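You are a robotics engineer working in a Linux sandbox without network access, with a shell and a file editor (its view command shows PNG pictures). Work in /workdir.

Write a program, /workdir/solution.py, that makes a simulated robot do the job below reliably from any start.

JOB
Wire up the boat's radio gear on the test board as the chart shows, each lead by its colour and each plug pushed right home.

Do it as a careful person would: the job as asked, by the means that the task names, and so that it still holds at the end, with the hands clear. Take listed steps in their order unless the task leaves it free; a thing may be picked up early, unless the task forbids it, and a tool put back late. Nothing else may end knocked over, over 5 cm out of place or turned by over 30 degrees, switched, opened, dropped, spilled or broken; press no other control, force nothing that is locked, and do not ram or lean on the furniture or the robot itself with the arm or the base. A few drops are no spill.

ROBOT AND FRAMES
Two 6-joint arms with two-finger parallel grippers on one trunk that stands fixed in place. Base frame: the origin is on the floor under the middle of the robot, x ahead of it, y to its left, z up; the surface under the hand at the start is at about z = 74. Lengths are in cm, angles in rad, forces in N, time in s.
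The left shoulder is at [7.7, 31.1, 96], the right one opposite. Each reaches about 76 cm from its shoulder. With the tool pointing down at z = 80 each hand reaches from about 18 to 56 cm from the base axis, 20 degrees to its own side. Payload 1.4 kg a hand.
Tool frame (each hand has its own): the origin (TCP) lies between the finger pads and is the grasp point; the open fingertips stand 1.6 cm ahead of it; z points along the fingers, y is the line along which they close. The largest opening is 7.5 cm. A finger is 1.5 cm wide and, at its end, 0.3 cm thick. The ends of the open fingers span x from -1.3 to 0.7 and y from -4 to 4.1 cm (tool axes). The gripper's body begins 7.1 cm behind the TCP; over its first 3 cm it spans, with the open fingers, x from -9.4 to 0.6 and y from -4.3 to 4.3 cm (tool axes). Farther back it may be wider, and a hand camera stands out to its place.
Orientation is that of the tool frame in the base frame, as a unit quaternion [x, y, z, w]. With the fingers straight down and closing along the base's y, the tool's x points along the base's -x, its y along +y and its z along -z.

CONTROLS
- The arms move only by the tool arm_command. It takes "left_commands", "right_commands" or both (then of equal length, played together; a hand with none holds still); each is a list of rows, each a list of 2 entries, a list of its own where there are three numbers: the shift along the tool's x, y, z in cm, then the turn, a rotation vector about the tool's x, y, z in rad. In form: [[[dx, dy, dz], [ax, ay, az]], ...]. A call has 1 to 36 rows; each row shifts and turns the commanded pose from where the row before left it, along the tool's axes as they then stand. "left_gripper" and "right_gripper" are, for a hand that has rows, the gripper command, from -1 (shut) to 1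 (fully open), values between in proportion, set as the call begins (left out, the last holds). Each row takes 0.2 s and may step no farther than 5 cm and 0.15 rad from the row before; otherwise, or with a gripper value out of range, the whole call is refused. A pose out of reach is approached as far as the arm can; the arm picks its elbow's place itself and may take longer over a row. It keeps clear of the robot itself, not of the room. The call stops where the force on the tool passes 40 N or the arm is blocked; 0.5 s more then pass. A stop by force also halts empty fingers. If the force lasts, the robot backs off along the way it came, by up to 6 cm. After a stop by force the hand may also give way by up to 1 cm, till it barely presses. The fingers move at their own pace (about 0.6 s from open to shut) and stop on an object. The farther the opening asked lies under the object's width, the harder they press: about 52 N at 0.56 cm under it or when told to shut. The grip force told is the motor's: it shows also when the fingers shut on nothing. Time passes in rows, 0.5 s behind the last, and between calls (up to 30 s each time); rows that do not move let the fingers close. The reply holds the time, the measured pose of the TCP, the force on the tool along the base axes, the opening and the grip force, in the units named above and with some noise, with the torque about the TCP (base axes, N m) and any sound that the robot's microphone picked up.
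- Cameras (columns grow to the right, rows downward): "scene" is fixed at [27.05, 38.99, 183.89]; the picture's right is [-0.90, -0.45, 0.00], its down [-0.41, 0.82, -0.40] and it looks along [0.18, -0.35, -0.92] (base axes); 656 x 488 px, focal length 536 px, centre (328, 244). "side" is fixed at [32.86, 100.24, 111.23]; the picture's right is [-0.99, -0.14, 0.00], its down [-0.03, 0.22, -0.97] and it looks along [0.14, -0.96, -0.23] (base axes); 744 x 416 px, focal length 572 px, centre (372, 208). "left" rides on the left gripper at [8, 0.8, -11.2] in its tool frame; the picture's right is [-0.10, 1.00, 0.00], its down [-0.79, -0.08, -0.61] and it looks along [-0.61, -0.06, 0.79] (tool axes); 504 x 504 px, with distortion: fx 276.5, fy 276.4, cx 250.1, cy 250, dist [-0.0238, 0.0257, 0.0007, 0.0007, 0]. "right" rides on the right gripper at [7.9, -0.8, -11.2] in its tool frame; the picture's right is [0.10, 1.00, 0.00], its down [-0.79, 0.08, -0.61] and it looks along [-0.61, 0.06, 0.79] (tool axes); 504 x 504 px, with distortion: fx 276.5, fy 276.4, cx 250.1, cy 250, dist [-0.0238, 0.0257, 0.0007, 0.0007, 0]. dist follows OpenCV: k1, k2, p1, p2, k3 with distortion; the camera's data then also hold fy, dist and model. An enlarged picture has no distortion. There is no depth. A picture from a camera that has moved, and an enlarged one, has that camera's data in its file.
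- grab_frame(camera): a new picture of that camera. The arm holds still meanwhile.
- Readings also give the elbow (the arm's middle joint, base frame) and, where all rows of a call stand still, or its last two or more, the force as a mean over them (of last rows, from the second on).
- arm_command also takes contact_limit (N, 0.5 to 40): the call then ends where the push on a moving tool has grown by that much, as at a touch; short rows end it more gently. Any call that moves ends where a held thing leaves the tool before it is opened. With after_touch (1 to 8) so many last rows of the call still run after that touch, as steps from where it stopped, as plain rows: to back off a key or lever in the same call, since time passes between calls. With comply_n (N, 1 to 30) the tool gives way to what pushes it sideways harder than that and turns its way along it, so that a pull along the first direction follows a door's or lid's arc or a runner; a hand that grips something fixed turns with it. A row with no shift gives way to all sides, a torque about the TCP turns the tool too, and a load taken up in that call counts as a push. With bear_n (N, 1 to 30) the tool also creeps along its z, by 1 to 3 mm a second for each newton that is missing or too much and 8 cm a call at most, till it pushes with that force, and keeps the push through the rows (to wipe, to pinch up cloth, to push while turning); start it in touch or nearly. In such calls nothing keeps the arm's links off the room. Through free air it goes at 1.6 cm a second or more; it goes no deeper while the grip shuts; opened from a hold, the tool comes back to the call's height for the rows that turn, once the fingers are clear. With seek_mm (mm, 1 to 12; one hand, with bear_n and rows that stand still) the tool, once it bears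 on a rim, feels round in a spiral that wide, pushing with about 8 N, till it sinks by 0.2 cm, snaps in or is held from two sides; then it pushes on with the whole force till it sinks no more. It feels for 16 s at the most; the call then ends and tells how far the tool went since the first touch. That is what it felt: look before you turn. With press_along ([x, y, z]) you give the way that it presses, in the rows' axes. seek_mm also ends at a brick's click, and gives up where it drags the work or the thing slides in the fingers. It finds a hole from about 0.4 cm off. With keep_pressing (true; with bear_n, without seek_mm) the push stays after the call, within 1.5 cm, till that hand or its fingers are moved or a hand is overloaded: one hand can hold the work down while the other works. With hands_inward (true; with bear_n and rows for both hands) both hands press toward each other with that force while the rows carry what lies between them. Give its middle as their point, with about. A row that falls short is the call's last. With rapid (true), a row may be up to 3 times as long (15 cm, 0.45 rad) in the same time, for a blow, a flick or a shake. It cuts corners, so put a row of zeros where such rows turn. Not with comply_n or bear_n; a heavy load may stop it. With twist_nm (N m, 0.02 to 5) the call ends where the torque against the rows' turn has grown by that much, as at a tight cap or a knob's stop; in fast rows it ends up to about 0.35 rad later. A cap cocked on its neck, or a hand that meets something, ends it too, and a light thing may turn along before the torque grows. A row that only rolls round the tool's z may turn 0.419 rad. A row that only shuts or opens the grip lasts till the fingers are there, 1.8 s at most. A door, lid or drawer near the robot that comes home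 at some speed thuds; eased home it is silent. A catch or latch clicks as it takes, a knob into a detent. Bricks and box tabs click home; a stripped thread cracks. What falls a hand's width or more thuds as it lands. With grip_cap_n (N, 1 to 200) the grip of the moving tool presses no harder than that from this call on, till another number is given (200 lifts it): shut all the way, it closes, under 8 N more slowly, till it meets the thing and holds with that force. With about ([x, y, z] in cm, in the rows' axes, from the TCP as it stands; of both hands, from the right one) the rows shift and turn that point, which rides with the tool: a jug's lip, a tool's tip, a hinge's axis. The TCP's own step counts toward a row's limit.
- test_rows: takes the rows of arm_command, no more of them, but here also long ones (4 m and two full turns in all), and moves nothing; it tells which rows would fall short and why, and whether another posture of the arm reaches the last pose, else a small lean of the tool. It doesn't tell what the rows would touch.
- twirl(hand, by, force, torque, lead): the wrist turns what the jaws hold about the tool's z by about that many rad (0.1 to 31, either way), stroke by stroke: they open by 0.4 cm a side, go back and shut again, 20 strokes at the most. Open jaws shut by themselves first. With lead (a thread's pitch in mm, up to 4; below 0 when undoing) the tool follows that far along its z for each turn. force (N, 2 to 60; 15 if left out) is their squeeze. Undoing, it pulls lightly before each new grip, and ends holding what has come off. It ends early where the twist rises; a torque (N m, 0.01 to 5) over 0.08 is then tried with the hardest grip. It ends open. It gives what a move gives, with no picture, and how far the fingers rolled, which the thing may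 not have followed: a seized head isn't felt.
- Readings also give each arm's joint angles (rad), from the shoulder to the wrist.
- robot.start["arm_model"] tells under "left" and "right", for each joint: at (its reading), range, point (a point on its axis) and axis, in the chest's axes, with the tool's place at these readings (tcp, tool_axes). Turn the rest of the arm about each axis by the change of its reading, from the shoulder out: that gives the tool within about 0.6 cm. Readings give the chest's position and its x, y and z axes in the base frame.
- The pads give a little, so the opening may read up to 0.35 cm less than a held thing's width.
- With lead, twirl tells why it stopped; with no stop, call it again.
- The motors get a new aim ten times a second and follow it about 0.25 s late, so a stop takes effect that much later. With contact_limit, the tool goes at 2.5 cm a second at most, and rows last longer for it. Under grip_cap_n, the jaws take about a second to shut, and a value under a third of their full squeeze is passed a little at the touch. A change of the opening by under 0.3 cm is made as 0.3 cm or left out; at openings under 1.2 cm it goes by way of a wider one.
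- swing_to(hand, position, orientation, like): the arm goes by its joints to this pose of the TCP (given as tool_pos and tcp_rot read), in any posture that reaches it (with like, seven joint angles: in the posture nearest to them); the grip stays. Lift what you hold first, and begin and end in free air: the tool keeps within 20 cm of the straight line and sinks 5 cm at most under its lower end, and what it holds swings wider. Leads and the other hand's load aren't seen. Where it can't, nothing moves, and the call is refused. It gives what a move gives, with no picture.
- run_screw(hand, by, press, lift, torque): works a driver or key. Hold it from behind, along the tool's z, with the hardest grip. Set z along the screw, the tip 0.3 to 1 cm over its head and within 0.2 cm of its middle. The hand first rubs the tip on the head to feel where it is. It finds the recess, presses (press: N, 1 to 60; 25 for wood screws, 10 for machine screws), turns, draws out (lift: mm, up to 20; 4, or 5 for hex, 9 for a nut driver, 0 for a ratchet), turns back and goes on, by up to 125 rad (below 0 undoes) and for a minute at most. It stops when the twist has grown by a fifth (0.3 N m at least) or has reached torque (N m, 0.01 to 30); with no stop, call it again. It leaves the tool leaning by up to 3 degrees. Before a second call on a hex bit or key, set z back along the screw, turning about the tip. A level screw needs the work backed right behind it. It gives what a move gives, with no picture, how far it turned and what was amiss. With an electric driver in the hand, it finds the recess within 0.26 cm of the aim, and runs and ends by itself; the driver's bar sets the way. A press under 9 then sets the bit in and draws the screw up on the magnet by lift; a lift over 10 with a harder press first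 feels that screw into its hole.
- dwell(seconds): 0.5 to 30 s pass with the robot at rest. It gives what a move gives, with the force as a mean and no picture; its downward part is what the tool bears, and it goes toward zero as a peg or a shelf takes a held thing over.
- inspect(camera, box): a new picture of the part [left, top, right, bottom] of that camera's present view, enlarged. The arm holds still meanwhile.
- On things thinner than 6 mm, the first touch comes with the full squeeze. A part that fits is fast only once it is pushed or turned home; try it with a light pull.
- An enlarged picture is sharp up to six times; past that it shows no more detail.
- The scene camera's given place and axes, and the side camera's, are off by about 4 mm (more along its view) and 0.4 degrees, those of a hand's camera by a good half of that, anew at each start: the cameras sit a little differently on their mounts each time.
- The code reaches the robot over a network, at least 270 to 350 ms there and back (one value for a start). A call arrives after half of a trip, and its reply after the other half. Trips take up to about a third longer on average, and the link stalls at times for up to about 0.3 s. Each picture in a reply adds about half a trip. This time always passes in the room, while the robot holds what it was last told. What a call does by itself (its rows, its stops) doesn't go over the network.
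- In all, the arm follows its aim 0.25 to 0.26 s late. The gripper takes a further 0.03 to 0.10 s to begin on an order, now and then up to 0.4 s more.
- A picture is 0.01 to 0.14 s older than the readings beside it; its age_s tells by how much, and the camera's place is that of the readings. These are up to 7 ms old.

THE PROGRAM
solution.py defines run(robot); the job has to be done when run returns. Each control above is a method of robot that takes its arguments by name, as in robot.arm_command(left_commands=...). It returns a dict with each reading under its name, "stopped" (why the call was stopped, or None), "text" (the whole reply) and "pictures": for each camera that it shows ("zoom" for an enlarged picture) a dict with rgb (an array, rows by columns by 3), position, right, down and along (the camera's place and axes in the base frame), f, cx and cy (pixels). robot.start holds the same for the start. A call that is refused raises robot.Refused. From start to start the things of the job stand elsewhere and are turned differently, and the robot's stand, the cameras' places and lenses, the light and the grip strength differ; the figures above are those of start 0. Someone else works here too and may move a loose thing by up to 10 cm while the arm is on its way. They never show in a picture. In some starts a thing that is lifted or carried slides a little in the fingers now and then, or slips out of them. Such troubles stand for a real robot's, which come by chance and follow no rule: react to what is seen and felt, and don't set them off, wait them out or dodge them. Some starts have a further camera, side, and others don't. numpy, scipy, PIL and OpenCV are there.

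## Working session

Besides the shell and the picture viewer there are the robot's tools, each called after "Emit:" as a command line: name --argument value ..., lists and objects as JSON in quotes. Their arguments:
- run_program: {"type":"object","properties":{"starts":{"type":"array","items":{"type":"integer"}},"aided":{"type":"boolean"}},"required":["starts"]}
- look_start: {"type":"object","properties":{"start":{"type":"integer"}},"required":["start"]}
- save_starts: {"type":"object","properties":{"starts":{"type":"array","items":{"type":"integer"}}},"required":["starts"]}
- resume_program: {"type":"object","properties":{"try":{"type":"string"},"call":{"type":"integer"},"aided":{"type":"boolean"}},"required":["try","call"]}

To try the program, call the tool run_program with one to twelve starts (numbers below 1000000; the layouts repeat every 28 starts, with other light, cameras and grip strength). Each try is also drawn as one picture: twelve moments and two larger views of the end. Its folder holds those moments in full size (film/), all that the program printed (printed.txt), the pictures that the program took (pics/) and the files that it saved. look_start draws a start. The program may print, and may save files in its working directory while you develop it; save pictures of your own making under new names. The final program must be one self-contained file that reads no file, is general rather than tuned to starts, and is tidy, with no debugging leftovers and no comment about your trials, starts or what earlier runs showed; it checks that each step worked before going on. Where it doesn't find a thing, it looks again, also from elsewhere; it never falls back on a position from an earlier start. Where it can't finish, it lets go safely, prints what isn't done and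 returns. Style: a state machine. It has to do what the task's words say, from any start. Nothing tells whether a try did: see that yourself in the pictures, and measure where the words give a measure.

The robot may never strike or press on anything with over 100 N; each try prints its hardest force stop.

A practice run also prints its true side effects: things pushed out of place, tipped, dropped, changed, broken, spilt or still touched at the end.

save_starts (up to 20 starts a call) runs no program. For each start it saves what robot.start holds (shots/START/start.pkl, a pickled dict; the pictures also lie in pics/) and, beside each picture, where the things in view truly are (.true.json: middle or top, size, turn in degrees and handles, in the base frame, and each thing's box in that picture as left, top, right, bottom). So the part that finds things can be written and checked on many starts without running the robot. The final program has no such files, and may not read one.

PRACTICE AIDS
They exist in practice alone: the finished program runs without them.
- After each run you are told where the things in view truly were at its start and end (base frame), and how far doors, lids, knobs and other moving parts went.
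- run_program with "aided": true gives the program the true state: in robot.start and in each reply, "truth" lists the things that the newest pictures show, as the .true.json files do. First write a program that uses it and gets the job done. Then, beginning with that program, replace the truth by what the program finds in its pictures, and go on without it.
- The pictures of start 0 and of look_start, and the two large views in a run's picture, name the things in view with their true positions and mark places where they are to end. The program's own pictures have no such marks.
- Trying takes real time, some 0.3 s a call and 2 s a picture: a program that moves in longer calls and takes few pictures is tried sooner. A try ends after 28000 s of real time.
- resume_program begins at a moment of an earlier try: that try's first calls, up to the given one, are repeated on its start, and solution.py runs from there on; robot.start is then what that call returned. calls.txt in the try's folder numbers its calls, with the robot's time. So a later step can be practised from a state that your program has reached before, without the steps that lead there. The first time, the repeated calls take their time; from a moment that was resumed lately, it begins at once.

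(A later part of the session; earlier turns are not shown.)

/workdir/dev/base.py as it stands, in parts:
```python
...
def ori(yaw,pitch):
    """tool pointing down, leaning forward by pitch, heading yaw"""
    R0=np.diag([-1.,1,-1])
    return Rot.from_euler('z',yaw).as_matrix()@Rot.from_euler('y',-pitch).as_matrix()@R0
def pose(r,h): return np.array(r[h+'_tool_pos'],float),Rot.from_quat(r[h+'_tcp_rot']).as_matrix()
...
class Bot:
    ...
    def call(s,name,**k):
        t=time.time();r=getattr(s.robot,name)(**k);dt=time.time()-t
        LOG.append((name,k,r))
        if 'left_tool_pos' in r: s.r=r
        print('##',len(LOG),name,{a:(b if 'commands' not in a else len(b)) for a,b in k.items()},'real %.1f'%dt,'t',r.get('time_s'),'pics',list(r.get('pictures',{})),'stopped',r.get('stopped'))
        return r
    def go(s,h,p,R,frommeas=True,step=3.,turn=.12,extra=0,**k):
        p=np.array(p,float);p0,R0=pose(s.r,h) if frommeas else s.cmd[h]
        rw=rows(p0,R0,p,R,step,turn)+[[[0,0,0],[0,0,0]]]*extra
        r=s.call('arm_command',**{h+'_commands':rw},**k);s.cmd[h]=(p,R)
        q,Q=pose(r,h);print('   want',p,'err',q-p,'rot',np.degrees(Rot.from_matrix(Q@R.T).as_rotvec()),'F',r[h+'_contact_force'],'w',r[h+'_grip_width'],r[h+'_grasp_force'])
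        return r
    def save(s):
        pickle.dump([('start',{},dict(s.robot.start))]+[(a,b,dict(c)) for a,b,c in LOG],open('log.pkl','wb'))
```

```bash
cd /workdir && ls -R runs/003_start0 | head -40; grep -v "^\[{'name" runs/003_start0/printed.txt | cut -c1-700; cat runs/003_start0/calls.txt | head -5
```

```text
runs/003_start0:
calls.txt
film
film.png
log.pkl
pics
printed.txt
solution.py

runs/003_start0/film:
00_0s.png
01_0s.png
02_5s.png
03_5s.png
04_11s.png
05_11s.png
06_16s.png
07_16s.png
08_21s.png
09_21s.png
10_26s.png
11_26s.png

runs/003_start0/pics:
000_left.json
000_left.png
000_right.json
000_right.png
000_scene.json
000_scene.png
000_side.json
000_side.png
018_right.json
018_right.png
019_zoom.json
019_zoom.png
020_zoom.json
020_zoom.png
021_zoom.json
021_zoom.png
## 1 arm_command {'right_commands': 5} real 1.0 t 1.8 pics [] stopped None
   want [ 36. -12.  88.] err [-1.04 -0.55 -0.79] rot [-1.174  4.346  0.397] F [1.9, 1.2, -0.3] w 7.5 0.1
time_s: 1.8
left_tool_pos: [26.57, 46.16, 97.71]
left_tcp_rot: [-0.006, 1.0, 0.003, -0.009]
left_contact_force: [0.3, 0.1, 0.2]
left_ft_torque: [-0.06, -0.02, 0.0]
left_grip_width: 7.5
left_grasp_force: 0.0
left_joint angles: [-0.567, 0.108, 0.0, 1.726, 1.319, 1.587, -0.555]
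left_elbow: [10.09, 32.6, 122.19]
right_tool_pos: [34.96, -12.55, 87.21]
right_tcp_rot: [-0.006, 0.975, -0.009, 0.222]
right_contact_force: [1.9, 1.2, -0.3]
right_ft_torque: [0.02, 0.07, 0.0]
right_grip_width: 7.5
right_grasp_force: 0.1
right_joint angles: [0.606, 0.15, 0.0, 2.115, 0.506, 1.834, 0.545]
right_elbow: [10.89, -26.59, 122.11]
right joints allow a turn about the tool's z of: [1.396, -2.793]
chest position: [0.01, -0.0, 95.99]
chest axes: [[1.0, 0.0, 0.0], [0.0, 1.0, 0.0], [0.0, 0.0, 1.0]]
dict_keys(['stopped', 'text', 'time_s', 'left_tool_pos', 'left_tcp_rot', 'left_contact_force', 'left_ft_torque', 'left_grip_width', 'left_grasp_force', 'left_joint angles', 'left_elbow', 'right_tool_pos', 'right_tcp_rot', 'right_contact_force', 'right_ft_torque', 'right_grip_width', 'right_grasp_force', 'right_joint angles', 'right_elbow', "right joints allow a turn about the tool's z of", 'chest position', 'chest axes', 'truth', 'pictures'])
## 2 arm_command {'right_commands': 1} real 0.7 t 2.9 pics [] stopped None
[ 35.86 -12.13  87.4 ]
## 3 arm_command {'right_commands': 1} real 0.7 t 3.9 pics [] stopped None
[ 35.85 -12.13  87.39]
## 4 arm_command {'right_commands': 3} real 0.9 t 5.4 pics [] stopped None
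   want [ 40. -10.  82.] err [-1.08 -0.31  0.46] rot [ 0.059  0.455 -0.221] F [-2.5, -0.7, 0.3] w 7.5 0.2
## 5 arm_command {'right_commands': 1} real 0.8 t 6.5 pics [] stopped None
[ 39.3  -10.09  82.62]
## 6 arm_command {'right_commands': 1} real 0.7 t 7.5 pics [] stopped None
[ 39.32 -10.08  82.63]
## 7 arm_command {'right_commands': 1} real 0.6 t 8.5 pics [] stopped None
[39.39 -9.93 82.72]
## 8 arm_command {'right_commands': 1} real 0.5 t 9.6 pics [] stopped None
[39.54 -9.73 82.83]
## 9 arm_command {'right_commands': 1} real 0.5 t 10.7 pics [] stopped None
[39.6  -9.68 82.8 ]
## 10 arm_command {'right_commands': 1} real 0.7 t 11.7 pics [] stopped None
[39.77 -9.56 82.8 ]
## 11 arm_command {'right_commands': 1} real 0.4 t 12.8 pics [] stopped None
[39.8  -9.54 82.81]
## 12 arm_command {'right_commands': 1} real 0.6 t 13.9 pics [] stopped None
[39.82 -9.55 82.82]
## 13 arm_command {'right_commands': 1} real 0.5 t 14.9 pics [] stopped None
[39.91 -9.67 82.84]
## 14 arm_command {'right_commands': 1} real 0.5 t 16.0 pics [] stopped None
[39.95 -9.76 82.83]
## 15 grab_frame {'camera': 'right'} real 1.0 t None pics ['right'] stopped None
taken
## 16 inspect {'camera': 'right', 'box': [126, 100, 378, 352]} real 0.9 t None pics ['zoom'] stopped None
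1.99 times; it has an f, cx and cy of its own
{'position': array([ 27.43, -10.55,  88.25]), 'right': array([-0.077,  0.996, -0.037]), 'down': array([0.36 , 0.062, 0.931]), 'along': array([ 0.93 ,  0.058, -0.364]), 'f': 549.4, 'cx': 248.5, 'cy': 300.2, 'age_s': 0.023, 'rgb': (504, 504, 3)}
## 17 inspect {'camera': 'right', 'box': [200, 200, 300, 260]} real 0.6 t None pics ['zoom'] stopped None
{'position': array([ 27.43, -10.55,  88.24]), 'right': array([-0.076,  0.996, -0.037]), 'down': array([0.36 , 0.062, 0.931]), 'along': array([ 0.93 ,  0.058, -0.364]), 'f': 1391.3, 'cx': 252.7, 'cy': 352.8, 'age_s': 0.041, 'rgb': (504, 504, 3)}
## 18 inspect {'camera': 'right', 'box': [0, 0, 504, 504]} real 0.7 t None pics ['zoom'] stopped None
{'position': array([ 27.43, -10.56,  88.24]), 'right': array([-0.076,  0.996, -0.037]), 'down': array([0.36 , 0.062, 0.931]), 'along': array([ 0.93 ,  0.058, -0.364]), 'f': 275.9, 'cx': 250.5, 'cy': 250.4, 'age_s': 0.046, 'rgb': (504, 504, 3)}
## 19 inspect {'camera': 'scene', 'box': [200, 100, 400, 350]} real 0.7 t None pics ['zoom'] stopped None
{'position': array([ 27.05,  38.99, 183.89]), 'right': array([-0.895, -0.446,  0.   ]), 'down': array([-0.409,  0.822, -0.396]), 'along': array([ 0.177, -0.355, -0.918]), 'f': 1046.0, 'cx': 382.7, 'cy': 281.1, 'age_s': 0.028, 'rgb': (488, 656, 3)}
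## 20 test_rows {'right_commands': 1} real 0.4 t None pics [] stopped None
{'stopped': None, 'text': 'right hand would fall short: row 1 (row 1: the arm is stretched; short by 3.4 cm and 0.0 rad; no clear posture reaches the last pose from here)', 'right hand would fall short': 'row 1 (row 1: the arm is stretched; short by 3.4 cm and 0.0 rad; no clear posture reaches the last pose from here)', 'truth': [{'name': 'green lead', 'centre': [55.2, 24.0, 74.2], 'corners': [[39.3, 25.5, 74.6], [39.3, 25.5, 74.6], [71.1, 22.4, 74.6], [71.1, 22.4, 74.6]], 'top_z': 74.6}, {'name': 'green plug', 'centre': [37.0, 25.7, 74.6], 'size': [1.2, 1.2, 5.0], 'yaw': 85.0, 'tilt': 90, 'foot_top_z': [74.0, 75.3]}, {'name': 'green plug', 'centre': [73.4, 22.2, 74.6], 'size': [1.2, 1.2, 5.
## 21 arm_command {'right_commands': 4} real 0.8 t 20.7 pics [] stopped None
   want [ 34. -18.  88.] err [1.3  0.45 0.15] rot [ 0.156 -2.63  -1.026] F [1.2, 0.2, 0.6] w 7.5 0.1
## 22 grab_frame {'camera': 'right'} real 0.7 t None pics ['right'] stopped None
## 23 arm_command {'left_commands': 12} real 1.7 t 24.5 pics [] stopped None
   want [32. 12. 88.] err [-0.98  0.63 -0.32] rot [ 0.725  2.233 -1.822] F [-1.0, 1.9, 0.2] w 7.5 0.0
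## 24 grab_frame {'camera': 'left'} real 0.8 t None pics ['left'] stopped None
## 25 inspect {'camera': 'left', 'box': [126, 100, 378, 352]} real 0.7 t None pics ['zoom'] stopped None
1 1.8 s arm_command
2 2.9 s arm_command
3 3.9 s arm_command
4 5.4 s arm_command
5 6.5 s arm_command
```

```bash
cd /workdir && cat > dev/tile.py <<'E'
import sys,pickle,numpy as np,cv2
from PIL import Image
def tile(ims,out,cols=3,size=504,labels=None):
    L=[]
    for i,im in enumerate(ims):
        im=np.ascontiguousarray(im)
        k=size/max(im.shape[:2]); im=cv2.resize(im,None,fx=k,fy=k,interpolation=cv2.INTER_AREA if k<1 else cv2.INTER_CUBIC)
        c=np.zeros((size,size,3),np.uint8);c[:im.shape[0],:im.shape[1]]=im[:size,:size]
        if labels: cv2.putText(c,str(labels[i]),(4,18),0,.6,(255,255,0),2)
        L.append(c)
    while len(L)%cols: L.append(L[0]*0)
    Image.fromarray(np.vstack([np.hstack(L[i:i+cols]) for i in range(0,len(L),cols)])).save(out)
if __name__=='__main__':
    log=pickle.load(open(sys.argv[1]+'/log.pkl','rb'))
    sel=[int(x) for x in sys.argv[2:]]
    ims=[];lab=[]
    for i,(n,k,r) in enumerate(log):
        if i==0 or (sel and i not in sel): continue
        for c,p in r.get('pictures',{}).items(): ims.append(p['rgb']);lab.append(f'{i} {k.get("camera")}')
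    tile(ims,'v/t.png',4 if len(ims)>6 else 3,labels=lab)
E
python3 dev/tile.py runs/003_start0
```

```text
(no output)
```

View /workdir/v/t.png

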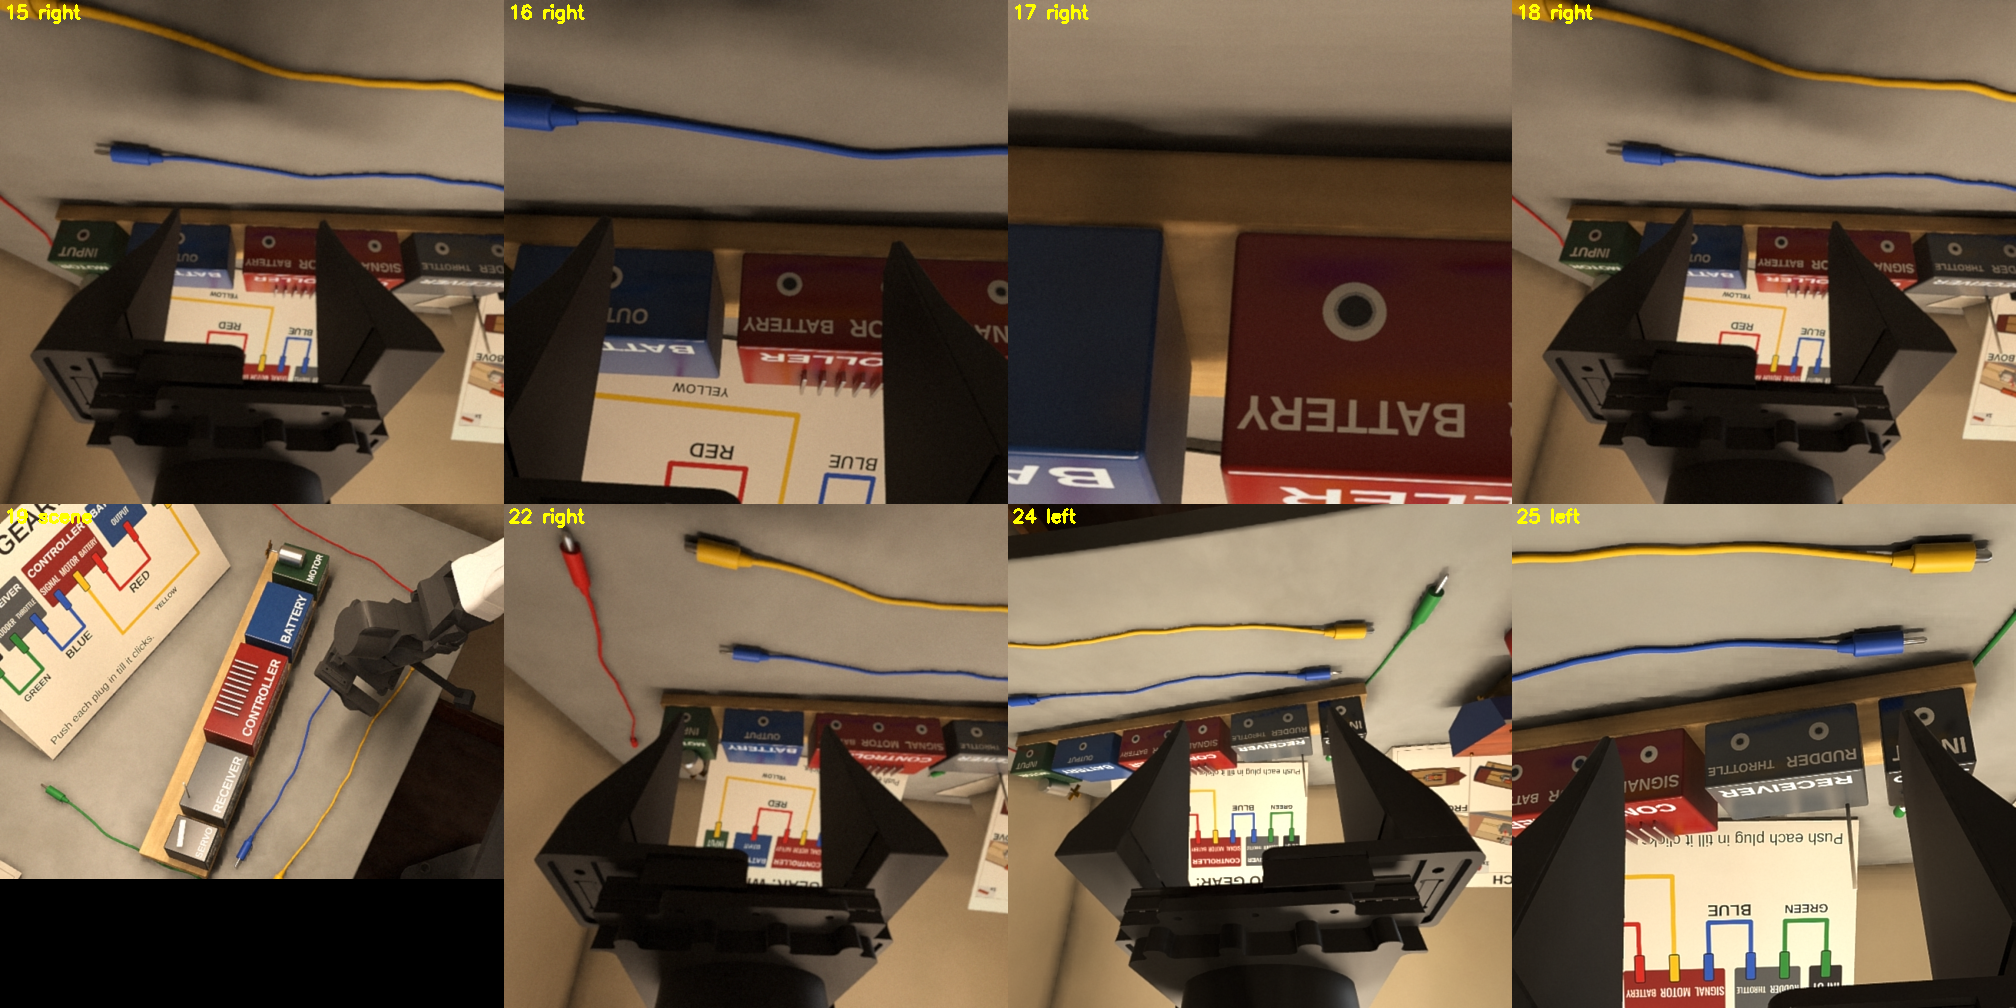

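```bash
cd /workdir && python3 - <<'E'
s=open('dev/base.py').read()
s=s.replace("frommeas=True","frommeas=False").replace("extra=0","extra=3")
s+='''
def proj(c,P):
    d=np.array(P,float)-c['position'];z=d@c['along']
    return np.stack([c['cx']+c['f']*(d@c['right'])/z,c['cy']+c['f']*(d@c['down'])/z],-1)
def camof(b,h):
    c=dict(b.robot.start['pictures'][h]);p0,R0=pose(b.robot.start,h);p,R=pose(b.r,h);M=R@R0.T
    c['position']=p+M@(c['position']-p0)
    for k in('right','down','along'):c[k]=M@c[k]
    return c
def zoomat(b,cam,P,half):
    c=camof(b,cam) if cam in('left','right') else b.robot.start['pictures'][cam]
    H,W=c['rgb'].shape[:2];u,v=proj(c,P);u=np.clip(u,half,W-half);v=np.clip(v,half,H-half)
    return b.call('inspect',camera=cam,box=[int(u-half),int(v-half),int(u+half),int(v+half)])
'''
open('dev/base.py','w').write(s)
E
cat dev/base.py > solution.py; cat >> solution.py <<'E'
def run(robot):
    b=Bot(robot);D=np.radians
    c=np.array([55.9,-2.4,74]);a=D(7);n=np.array([np.cos(a),np.sin(a),0]);l=np.array([-np.sin(a),np.cos(a),0]);z=np.array([0,0,1.])
    B=lambda x,y,h:c+n*x+l*y+z*h
    b.go('right',[38,-4,96],ori(D(7),D(50)))
    b.call('grab_frame',camera='right')
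    for y in(-20,-7,7,20): zoomat(b,'right',B(-4,y,3.5),62)
    b.go('right',[40,-22,88],ori(D(7),D(55)))
    b.call('grab_frame',camera='right')
    for y in(-22,-14,-6,2): zoomat(b,'right',B(-4,y,3.5),62)
    b.go('right',[46,-19,86],ori(D(0),D(20)))
    zoomat(b,'right',[44.6,-18.9,74.6],45)
    zoomat(b,'right',[35.1,-21.1,74.6],55)
    b.go('right',[36,-25,94],ori(D(0),D(0)),right_gripper=-0.68)
    b.go('left',[38,12,88],ori(D(7),D(55)))
    b.call('grab_frame',camera='left')
    for y in(22,14,6,-2): zoomat(b,'left',B(-4,y,3.5),62)
    b.go('left',[34,30,94],ori(D(0),D(0)),left_gripper=-0.68)
    zoomat(b,'side',[34,30,101],100)
    b.call('grab_frame',camera='left')
    b.go('left',[34,30,94],ori(D(-90),D(0)))
    zoomat(b,'side',[34,30,101],100)
    b.go('left',[34,30,94],ori(D(-90),D(0)),left_gripper=-0.2)
    zoomat(b,'side',[34,30,101],100)
    for y in(-19,0,19): zoomat(b,'scene',B(0,y,3.5),60)
    zoomat(b,'scene',[55,45,80],130)
    b.call('grab_frame',camera='scene')
    b.save()
E
```

```text
(no output)
```

Emit:
run_program --starts '[0]'

```text
start 0: the program ran to its end; ended at 38 s after 34 calls; force stops 0; side effects: none; picture: runs/004_start0/film.png
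truly, at the start (base frame, cm): green lead middle [55.2, 24.0, 74.2]; green plug middle [37.0, 25.7, 74.6], turned 85.0 degrees; green plug middle [73.4, 22.2, 74.6], turned -96.0 degrees; blue lead middle [44.8, -0.6, 74.2]; blue plug middle [45.1, 17.7, 74.6], turned -1.0 degrees; blue plug middle [44.6, -18.9, 74.6], turned 179.0 degrees; yellow lead middle [37.0, -0.7, 74.2]; yellow plug middle [39.1, 19.8, 74.6], turned -6.0 degrees; yellow plug middle [35.1, -21.1, 74.6], turned 174.0 degrees; red lead middle [55.1, -35.0, 74.2]; red plug middle [37.4, -31.5, 74.6], turned 78.0 degrees; red plug middle [72.8, -38.7, 74.6], turned -102.0 degrees; scrap tray middle [38.5, 41.0, 75.4], turned -90.0 degrees; motor clamp middle [36.8, 57.0, 74.5], turned -95.0 degrees; thumb nut middle [42.3, 57.0, 74.8], turned 0.0 degrees; radio test board middle [55.9, -2.4, 80.3], turned -83.0 degrees
truly, at the end (base frame, cm): green lead middle [55.2, 24.0, 74.2]; green plug middle [37.0, 25.7, 74.6], turned 85.0 degrees; green plug middle [73.4, 22.2, 74.6], turned -96.0 degrees; blue lead middle [44.8, -0.6, 74.2]; blue plug middle [45.1, 17.7, 74.6], turned -1.0 degrees; blue plug middle [44.6, -18.9, 74.6], turned 179.0 degrees; yellow lead middle [37.0, -0.7, 74.2]; yellow plug middle [39.1, 19.8, 74.6], turned -6.0 degrees; yellow plug middle [35.1, -21.1, 74.6], turned 174.0 degrees; red lead middle [55.1, -35.0, 74.2]; red plug middle [37.4, -31.5, 74.6], turned 78.0 degrees; red plug middle [72.8, -38.7, 74.6], turned -102.0 degrees; scrap tray middle [38.5, 41.0, 75.4], turned -90.0 degrees; radio test board middle [55.9, -2.4, 80.3], turned -83.0 degrees; motor clamp middle [36.8, 57.0, 74.5], turned -95.0 degrees; launch hull middle [52.0, 55.0, 79.0], turned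 -90.0 degrees
eal 0.7 t None pics ['zoom'] stopped None
## 15 inspect {'camera': 'right', 'box': [187, 0, 297, 110]} real 0.7 t None pics ['zoom'] stopped None
## 16 arm_command {'right_commands': 8, 'right_gripper': -0.68} real 1.1 t 17.3 pics [] stopped None
   want [ 36. -25.  94.] err [-0.29 -0.05 -1.23] rot [-1.146  1.26  -0.229] F [-0.4, 0.2, -2.0] w 1.22 0.0
## 17 arm_command {'left_commands': 16} real 1.8 t 21.4 pics [] stopped None
   want [38. 12. 88.] err [-0.4   0.36 -0.08] rot [ 0.699  1.194 -0.78 ] F [-0.6, 0.5, 1.1] w 7.5 0.0
## 18 grab_frame {'camera': 'left'} real 0.7 t None pics ['left'] stopped None
## 19 inspect {'camera': 'left', 'box': [242, 61, 366, 185]} real 0.6 t None pics ['zoom'] stopped None
## 20 inspect {'camera': 'left', 'box': [156, 71, 280, 195]} real 0.6 t None pics ['zoom'] stopped None
## 21 inspect {'camera': 'left', 'box': [75, 82, 199, 206]} real 0.8 t None pics ['zoom'] stopped None
## 22 inspect {'camera': 'left', 'box': [0, 92, 124, 216]} real 0.6 t None pics ['zoom'] stopped None
## 23 arm_command {'left_commands': 12, 'left_gripper': -0.68} real 1.5 t 27.3 pics [] stopped None
   want [34. 30. 94.] err [-0.2  -0.01 -0.04] rot [ 0.688 -0.688  0.344] F [-2.2, -1.4, -0.8] w 1.16 0.1
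## 24 inspect {'camera': 'side', 'box': [344, 61, 544, 261]} real 0.6 t None pics ['zoom'] stopped None
## 25 grab_frame {'camera': 'left'} real 0.7 t None pics ['left'] stopped None
## 26 arm_command {'left_commands': 17} real 1.6 t 32.7 pics [] stopped None
   want [34. 30. 94.] err [ 0.47  0.25 -0.14] rot [0.648 0.    1.135] F [3.0, -0.9, 1.6] w 1.16 0.0
## 27 inspect {'camera': 'side', 'box': [344, 61, 544, 261]} real 0.6 t None pics ['zoom'] stopped None
## 28 arm_command {'left_commands': 4, 'left_gripper': -0.2} real 0.8 t 35.1 pics [] stopped None
   want [34. 30. 94.] err [ 0.45  0.23 -0.14] rot [0.648 0.    1.135] F [1.3, -0.4, -0.6] w 2.96 0.1
## 29 inspect {'camera': 'side', 'box': [344, 61, 544, 261]} real 0.8 t None pics ['zoom'] stopped None
## 30 inspect {'camera': 'scene', 'box': [263, 97, 383, 217]} real 0.6 t None pics ['zoom'] stopped None
## 31 inspect {'camera': 'scene', 'box': [234, 167, 354, 287]} real 0.6 t None pics ['zoom'] stopped None
## 32 inspect {'camera': 'scene', 'box': [201, 246, 321, 366]} real 0.7 t None pics ['zoom'] stopped None
## 33 inspect {'camera': 'scene', 'box': [46, 228, 306, 488]} real 0.7 t None pics ['zoom'] stopped None
## 34 grab_frame {'camera': 'scene'} real 0.6 t None pics ['scene'] stopped None
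```

```bash
cd /workdir && python3 dev/tile.py runs/004_start0 2 3 4 5 6 9 10 11 14 15 19 20; cp v/t.png v/t1.png;  python3 dev/tile.py runs/004_start0 24 25 27 29 30 31 32 33; grep want runs/004_start0/printed.txt
```

```text
   want [38. -4. 96.] err [ 0.08 -0.08 -0.83] rot [-0.188  1.738 -0.584] F [2.4, 2.0, -0.1] w 7.5 0.1
   want [ 40. -22.  88.] err [-0.08 -0.02 -0.24] rot [-0.115  1.042 -0.694] F [1.5, 1.5, 0.6] w 7.5 0.1
   want [ 46. -19.  86.] err [-0.02 -0.02  0.39] rot [-0.723 -1.317  0.803] F [-2.6, -0.8, -1.6] w 7.5 0.1
   want [ 36. -25.  94.] err [-0.29 -0.05 -1.23] rot [-1.146  1.26  -0.229] F [-0.4, 0.2, -2.0] w 1.22 0.0
   want [38. 12. 88.] err [-0.4   0.36 -0.08] rot [ 0.699  1.194 -0.78 ] F [-0.6, 0.5, 1.1] w 7.5 0.0
   want [34. 30. 94.] err [-0.2  -0.01 -0.04] rot [ 0.688 -0.688  0.344] F [-2.2, -1.4, -0.8] w 1.16 0.1
   want [34. 30. 94.] err [ 0.47  0.25 -0.14] rot [0.648 0.    1.135] F [3.0, -0.9, 1.6] w 1.16 0.0
   want [34. 30. 94.] err [ 0.45  0.23 -0.14] rot [0.648 0.    1.135] F [1.3, -0.4, -0.6] w 2.96 0.1
```

View /workdir/v/t1.png

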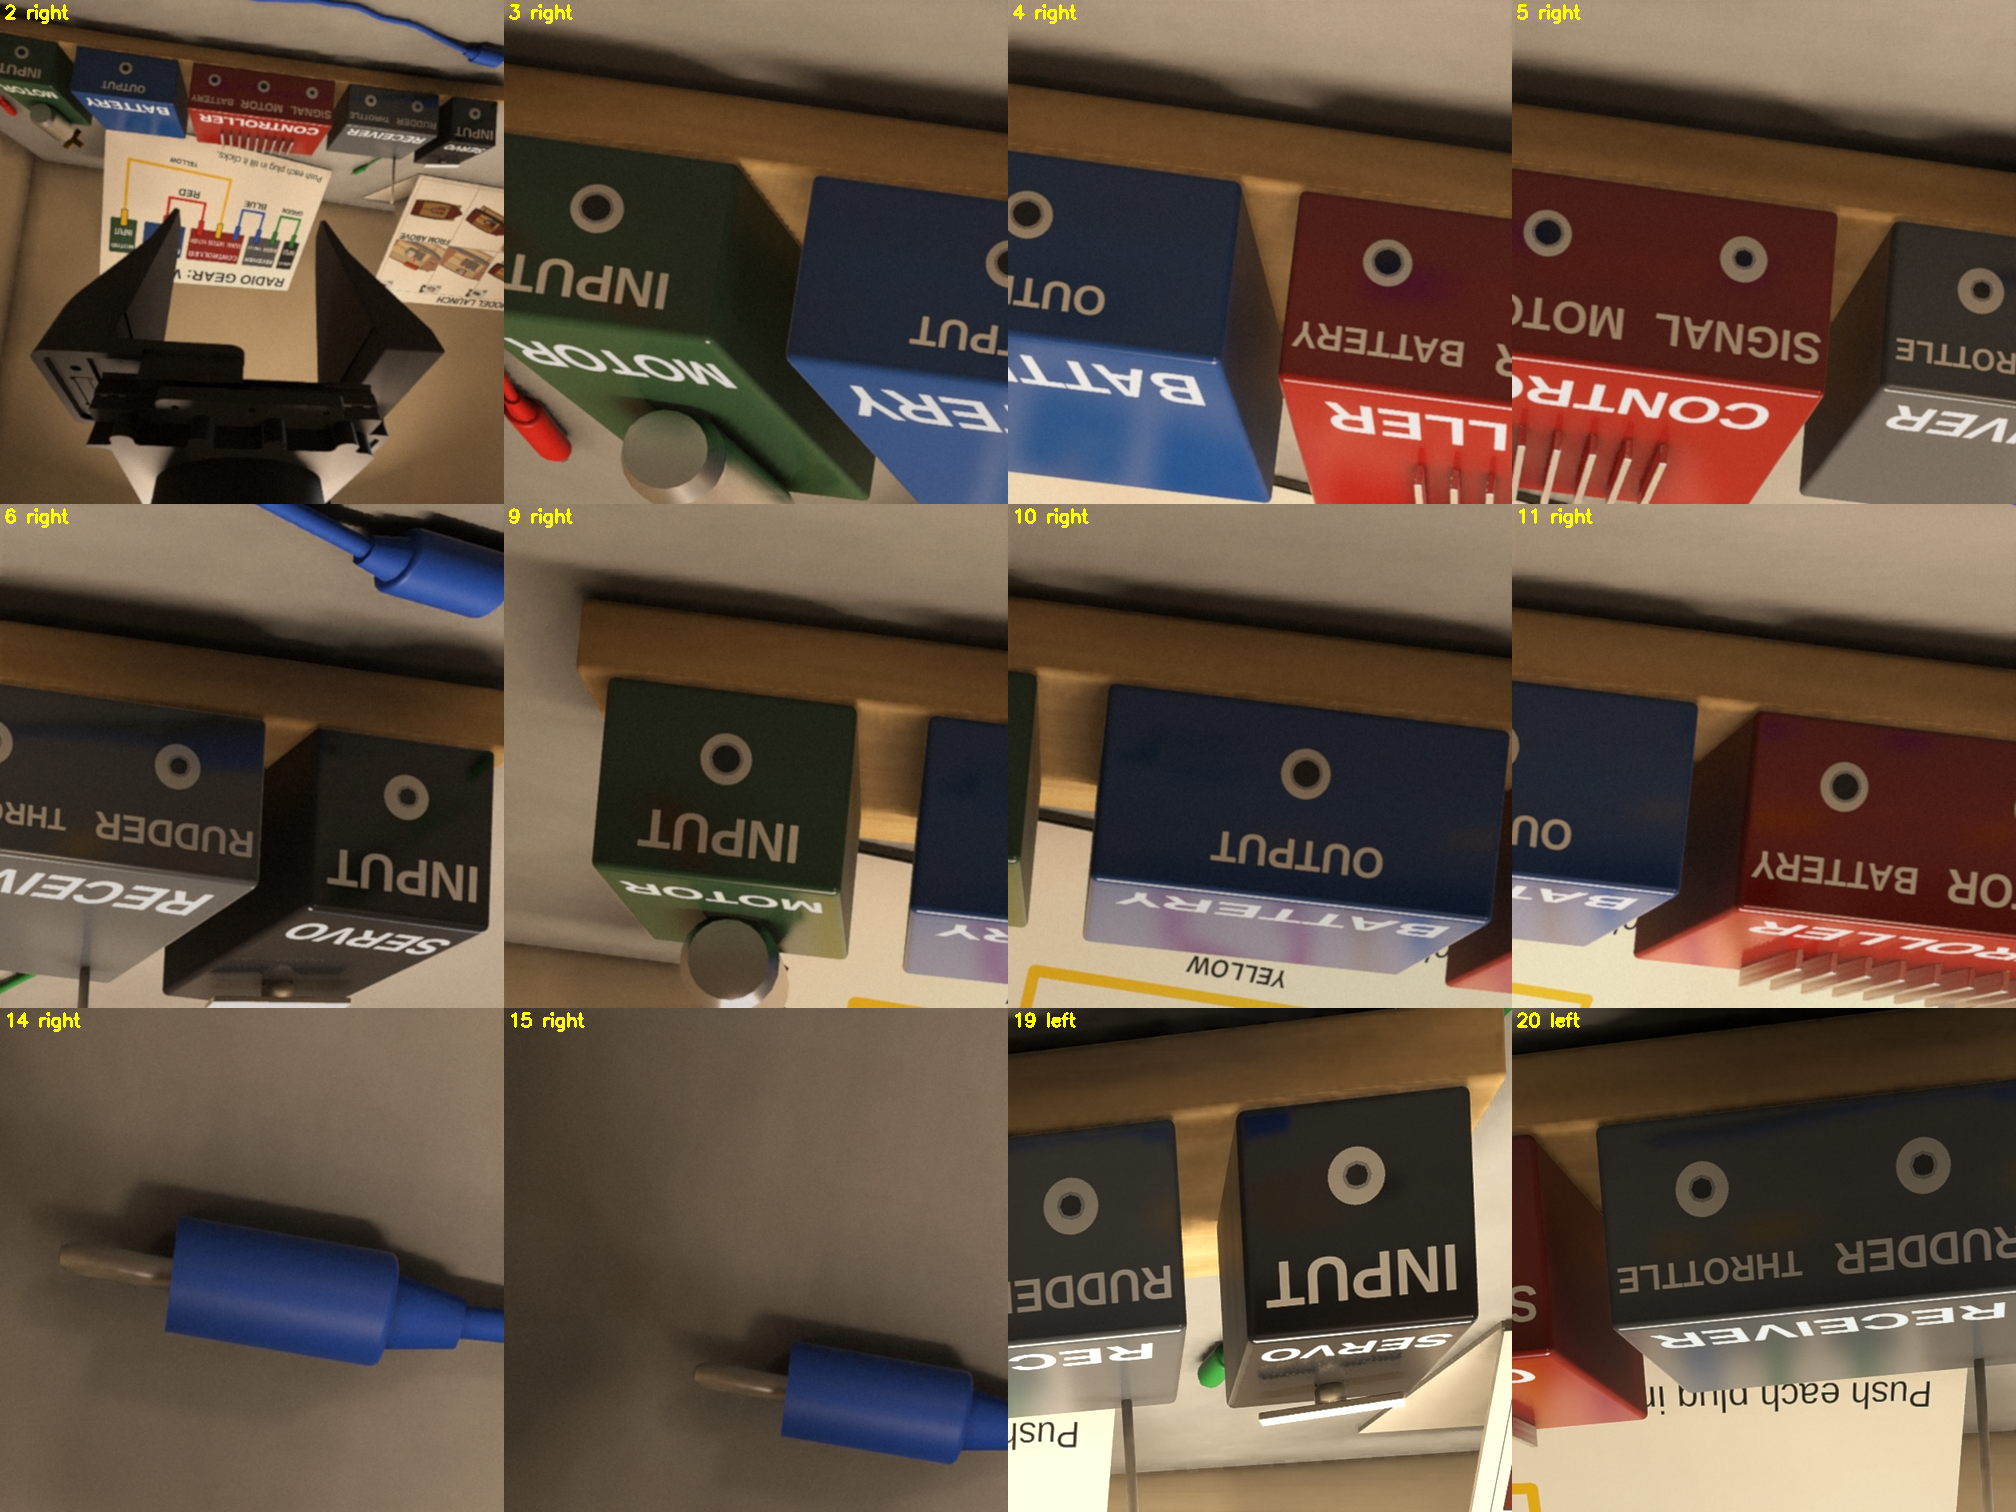

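View /workdir/v/t.png

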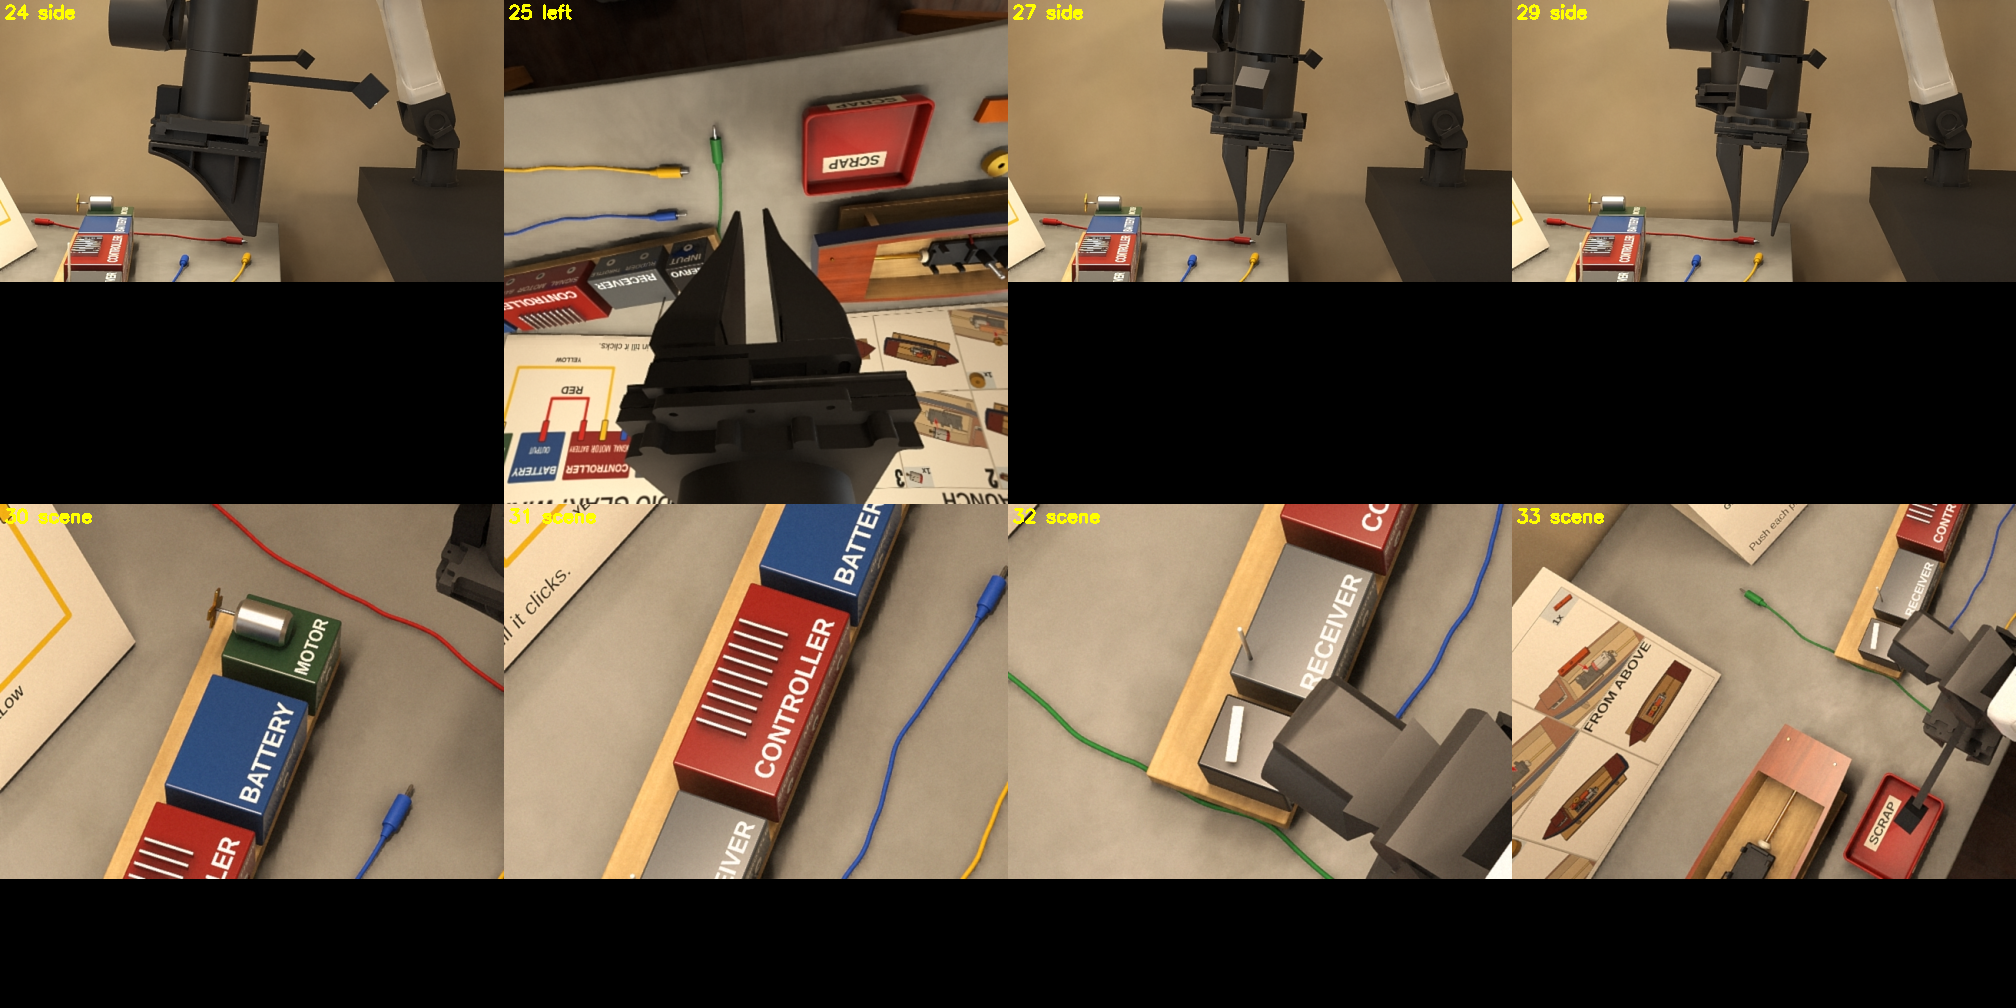

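```bash
cd /workdir && cat > /tmp/ba.py <<'E'
import pickle,numpy as np,cv2
from scipy.optimize import least_squares
from scipy.spatial.transform import Rotation as Rot
from scipy.ndimage import map_coordinates,gaussian_filter
np.set_printoptions(precision=3,suppress=True,linewidth=200)
log=pickle.load(open('runs/004_start0/log.pkl','rb'))
def pic(i): return list(log[i][2]['pictures'].values())[0]
def rings(im):
    g=gaussian_filter(im.min(2).astype(float),1.0);out=[]
    for t in range(20,140,6):
        cs,h=cv2.findContours((g>t).astype(np.uint8),cv2.RETR_CCOMP,cv2.CHAIN_APPROX_NONE)
        for c,k in zip(cs,h[0] if h is not None else []):
            if k[2]<0 or k[3]>=0 or len(c)<60: continue
            (x,y),(a,b),an=cv2.fitEllipse(c)
            if abs(cv2.contourArea(c)/(np.pi*a*b/4)-1)>.01 or a/b<.7 or b>90: continue
            if cv2.contourArea(cs[k[2]])/cv2.contourArea(c)>.42: continue
            if all(np.hypot(x-o[0],y-o[1])>8 for o in out): out.append((x,y,(a+b)/4))
    res=[]
    for x,y,r in out:
        th=np.linspace(0,2*np.pi,48,endpoint=False);rr=np.arange(r*.75,r*1.3,.1)
        p=map_coordinates(g,[y+np.outer(np.sin(th),rr),x+np.outer(np.cos(th),rr)],order=3)
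        d=-np.gradient(p,axis=1);w=np.clip(d-.5*d.max(1,keepdims=True),0,None);e=(w*rr).sum(1)/w.sum(1)
        res.append(np.stack([x+e*np.cos(th),y+e*np.sin(th)],1))
    return sorted(res,key=lambda p:p[:,0].mean())
for i in (3,4,5,6,9,10,11,12,19,20,21,22): print(i,[(p.mean(0).round(0).tolist(),np.ptp(p,axis=0).round(0).tolist()) for p in rings(pic(i)['rgb'])])
pickle.dump({i:rings(pic(i)['rgb']) for i in (3,4,5,6,9,10,11,12,19,20,21,22)},open('/tmp/rings.pkl','wb'))
E
python3 /tmp/ba.py
```

```text
3 [([93.0, 208.0], [54.0, 49.0])]
4 [([81.0, 300.0], [31.0, 30.0]), ([379.0, 262.0], [49.0, 47.0])]
5 [([35.0, 233.0], [48.0, 47.0]), ([57.0, 317.0], [32.0, 32.0]), ([231.0, 259.0], [47.0, 46.0]), ([468.0, 291.0], [46.0, 46.0]), ([471.0, 359.0], [21.0, 22.0])]
6 [([177.0, 262.0], [46.0, 46.0]), ([406.0, 293.0], [45.0, 45.0])]
9 [([222.0, 255.0], [51.0, 52.0])]
10 [([297.0, 270.0], [50.0, 51.0]), ([359.0, 358.0], [30.0, 31.0])]
11 [([44.0, 330.0], [30.0, 31.0]), ([332.0, 282.0], [48.0, 50.0]), ([485.0, 386.0], [35.0, 34.0])]
12 [([25.0, 251.0], [50.0, 50.0]), ([178.0, 354.0], [32.0, 34.0]), ([220.0, 273.0], [47.0, 49.0]), ([240.0, 361.0], [32.0, 34.0]), ([411.0, 296.0], [46.0, 49.0])]
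19 [([62.0, 198.0], [55.0, 57.0]), ([348.0, 167.0], [57.0, 58.0])]
20 [([190.0, 181.0], [53.0, 56.0]), ([204.0, 263.0], [24.0, 26.0]), ([411.0, 157.0], [55.0, 57.0])]
21 [([25.0, 282.0], [32.0, 36.0]), ([49.0, 186.0], [49.0, 54.0]), ([89.0, 276.0], [33.0, 36.0]), ([254.0, 164.0], [51.0, 55.0])]
22 [([153.0, 167.0], [48.0, 53.0]), ([327.0, 242.0], [33.0, 36.0]), ([351.0, 146.0], [49.0, 54.0]), ([392.0, 235.0], [33.0, 36.0])]
```

```bash
cd /workdir && cat > /tmp/ba2.py <<'E'
import pickle,numpy as np,cv2
from scipy.optimize import least_squares
from scipy.spatial.transform import Rotation as Rot
np.set_printoptions(precision=3,suppress=True,linewidth=200)
log=pickle.load(open('runs/004_start0/log.pkl','rb'))
RG=pickle.load(open('/tmp/rings.pkl','rb'))
def pic(i): return list(log[i][2]['pictures'].values())[0]
ids={3:{0:7},4:{1:5},5:{0:4,2:3,3:2},6:{0:1,1:0},9:{0:7},10:{0:6},11:{1:5},12:{0:5,2:4,4:3},19:{0:1,1:0},20:{0:2,2:1},21:{1:4,3:3},22:{0:6-1,2:4}}
ids[21]={1:4,3:3};ids[22]={0:5,2:4}
grp={3:0,4:0,5:0,6:0,9:1,10:1,11:1,12:1,19:2,20:2,21:2,22:2}
# corners: (img, module, side(0=+y,1=-y), top(1)/bottom(0), u, v)
C=[(3,4,0,0,234,166),(3,4,0,1,204,335),(3,3,1,0,311,177),(3,3,1,1,283,355),(4,3,0,0,233,182),(4,3,0,1,215,362),(4,2,1,0,293,192),(4,2,1,1,272,378),
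(5,2,0,0,325,212),(5,2,0,1,311,393),(5,1,1,0,384,222),(5,1,1,1,373,386),(6,1,0,0,264,217),(6,1,0,1,258,381),(6,0,1,0,319,224),(6,0,1,1,315,406),(6,0,0,0,494,248),(6,0,0,1,489,426),
(9,4,1,0,105,174),(9,4,1,1,88,359),(9,4,0,0,352,203),(9,4,0,1,334,388),(9,3,1,0,424,212),(9,3,1,1,406,408),(10,3,1,0,102,181),(10,3,1,1,83,375),(10,3,0,0,501,228),(10,3,0,1,481,416),
(19,0,1,0,229,103),(19,0,1,1,243,334),(19,0,0,0,461,79),(19,0,0,1,470,309),(19,1,0,0,165,113),(19,1,0,1,179,316),(20,1,1,0,85,118),(20,1,1,1,104,321)]
W=[(9,-1,0,78,92),(9,-1,1,73,159),(19,1,1,497,65)]
a=np.radians(7);RB=Rot.from_euler('z',a).as_matrix();tB=np.array([55.9,-2.4,74])+RB@[-5,0,0]
def cam(g,x,i):
    p=pic(i);R=RB.T@np.stack([p['right'],p['down'],p['along']],1);t=RB.T@(p['position']-tB)
    return Rot.from_rotvec(x[6*g:6*g+3]).as_matrix()@R,t+x[6*g+3:6*g+6],p
def res(x):
    ry=x[18:26];rz=x[26:34];rr=x[34];ey=x[35:45].reshape(5,2);top=x[45:50];zb=x[50];xb=x[51];out=[]
    for i,m in ids.items():
        R,t,p=cam(grp[i],x,i)
        for k,s in m.items():
            q=RG[i][k];d=np.c_[(q-[p['cx'],p['cy']])/p['f'],np.ones(len(q))]@R.T;P=t+d*(-t[0]/d[:,:1])
            out.append((np.hypot(P[:,1]-ry[s],P[:,2]-rz[s])-rr)*50)
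    def pr(i,P):
        R,t,p=cam(grp[i],x,i);d=(np.array(P)-t)@R;return d[:2]/d[2]*p['f']+[p['cx'],p['cy']]
    for i,m,s,tp,u,v in C: out.append((pr(i,[0,ey[m,s],top[m] if tp else zb])-[u,v])*.5)
    for i,s,tp,u,v in W: out.append((pr(i,[xb,26.5*s,zb*tp])-[u,v])*.5)
    out.append(x[:18]*.01)
    return np.concatenate(out)
x=np.r_[np.zeros(18),[23,16,11,4,-1,-5,-14,-23],[3.5]*8,.6,[25,20,19,9,7,-7,-9,-19,-20,-25],[6]*5,1.5,0]
r=least_squares(res,x,loss='soft_l1');x=r.x
print('rms',np.sqrt((r.fun**2).mean()),np.abs(r.fun).max())
for g in range(3): print('cam err rot',np.degrees(x[6*g:6*g+3]),'pos',x[6*g+3:6*g+6])
print('ry',x[18:26],'\nrz',x[26:34],'r',x[34],'\ney',x[35:45],'\ntop',x[45:50],'zb',x[50],'xb',x[51])
E
python3 /tmp/ba2.py
```

```text
rms 0.6772887078259643 10.680305193000217
cam err rot [-1.272 -0.031  0.467] pos [-0.425 -0.268 -0.525]
cam err rot [-1.034 -0.046  0.416] pos [-0.443 -0.196 -0.57 ]
cam err rot [-1.496 -2.228 -0.752] pos [-0.561 -0.013  0.113]
ry [ 23.417  17.139  12.08    5.822   0.761  -4.288 -13.157 -22.929] 
rz [3.197 3.194 3.193 3.194 3.192 3.191 3.18  3.185] r 0.6148747924806435 
ey [ 25.87   20.957  19.513   9.769   8.158  -6.598  -8.144 -18.128 -19.927 -25.862] 
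top [6.531 6.083 6.5   6.29  6.016] zb 1.611690664105052 xb -0.47150608022430823
```

```bash
cd /workdir && sed -i 's/out.append(x\[:18\]\*.01)/out.append(x[:18]*.01);out.append([x[51]*1000])/' /tmp/ba2.py && cat >> /tmp/ba2.py <<'E'
print(r.fun[-(19+6+2*len(C)):-19].reshape(-1,2).round(1).tolist())
E
python3 /tmp/ba2.py
cat > /tmp/chk.py <<'E'
import pickle,json,numpy as np,cv2,glob,sys
sys.path.insert(0,'dev');from tile import tile
from PIL import Image
RY=np.array([23.14,16.93,11.94,5.75,.75,-4.24,-13.0,-22.65])
rowsl=[]
for st in (3,7,8,12,13,15,17,19,22,23,26,27,2,4):
    s=pickle.load(open(f'shots/{st}/start.pkl','rb'));b=None
    for f in glob.glob(f'shots/{st}/pics/*.true.json'):
        for t in json.load(open(f))['things']:
            if 'board' in t['name']: b=t
    if b is None: print(st,'none');continue
    a=np.radians(b['yaw']+90);n=np.array([np.cos(a),np.sin(a),0]);l=np.array([-np.sin(a),np.cos(a),0]);o=np.array(b['centre'][:2]+[74])-5*n
    c=s['pictures']['scene'];k=16
    Y,Z=np.meshgrid(np.arange(28,-28,-1/k),np.arange(7,0,-1/k))
    P=o+Y[...,None]*l+Z[...,None]*[0,0,1]-c['position'];z=P@c['along']
    im=cv2.remap(c['rgb'],(c['cx']-.5+c['f']*(P@c['right'])/z).astype('f4'),(c['cy']-.5+c['f']*(P@c['down'])/z).astype('f4'),cv2.INTER_CUBIC)
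    im=np.clip(im*2.,0,255).astype('u1')
    for y in RY: cv2.circle(im,(int((28-y)*k),int((7-3.15)*k)),1,(0,255,0),2)
    cv2.putText(im,str(st),(2,20),0,.7,(255,255,0),2);rowsl.append(im)
while len(rowsl)%2: rowsl.append(rowsl[0]*0)
Image.fromarray(np.hstack([np.vstack(rowsl[::2]),np.vstack(rowsl[1::2])])).save('v/t.png')
E
python3 /tmp/chk.py
```

```text
rms 0.7066952171579045 10.625759888648306
cam err rot [-1.253 -0.018  0.462] pos [-0.273 -0.282 -0.4  ]
cam err rot [-1.013 -0.087  0.411] pos [-0.303 -0.108 -0.427]
cam err rot [-1.474 -2.231 -0.758] pos [-0.417 -0.126  0.281]
ry [ 23.275  17.032  12.002   5.779   0.745  -4.276 -13.096 -22.815] 
rz [3.43  3.424 3.421 3.419 3.415 3.412 3.399 3.399] r 0.6114681826893423 
ey [ 25.714  20.829  19.393   9.704   8.101  -6.573  -8.11  -18.04  -19.83  -25.733] 
top [6.746 6.296 6.706 6.491 6.215] zb 1.8370655696369889 xb -1.996725592732765e-05
[[-1.4, -0.9], [0.2, 0.8], [-1.7, -1.2], [-1.5, 1.2], [-0.8, -0.2], [-2.7, -0.8], [0.3, -0.9], [-0.1, -0.6], [-0.0, 0.0], [-0.1, 0.6], [0.9, -0.8], [0.3, 0.3], [1.7, -0.6], [0.7, -0.5], [0.3, -0.5], [-1.7, -1.3], [0.9, -0.5], [0.5, 0.0], [-0.2, 0.1], [0.2, 0.1], [0.2, 0.4], [0.6, -0.7], [1.1, 0.4], [0.9, -1.0], [0.1, -0.1], [0.4, -0.3], [1.2, 0.5], [1.3, 1.2], [0.7, 0.7], [0.0, -0.2], [-0.7, -0.3], [-0.2, 1.4], [-0.3, -0.5], [-1.1, 1.6], [-0.1, 0.9], [-1.1, -0.7], [0.3, 0.0], [-0.6, 5.7], [0.2, 4.6]]
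3 none
7 none
13 none
22 none
```

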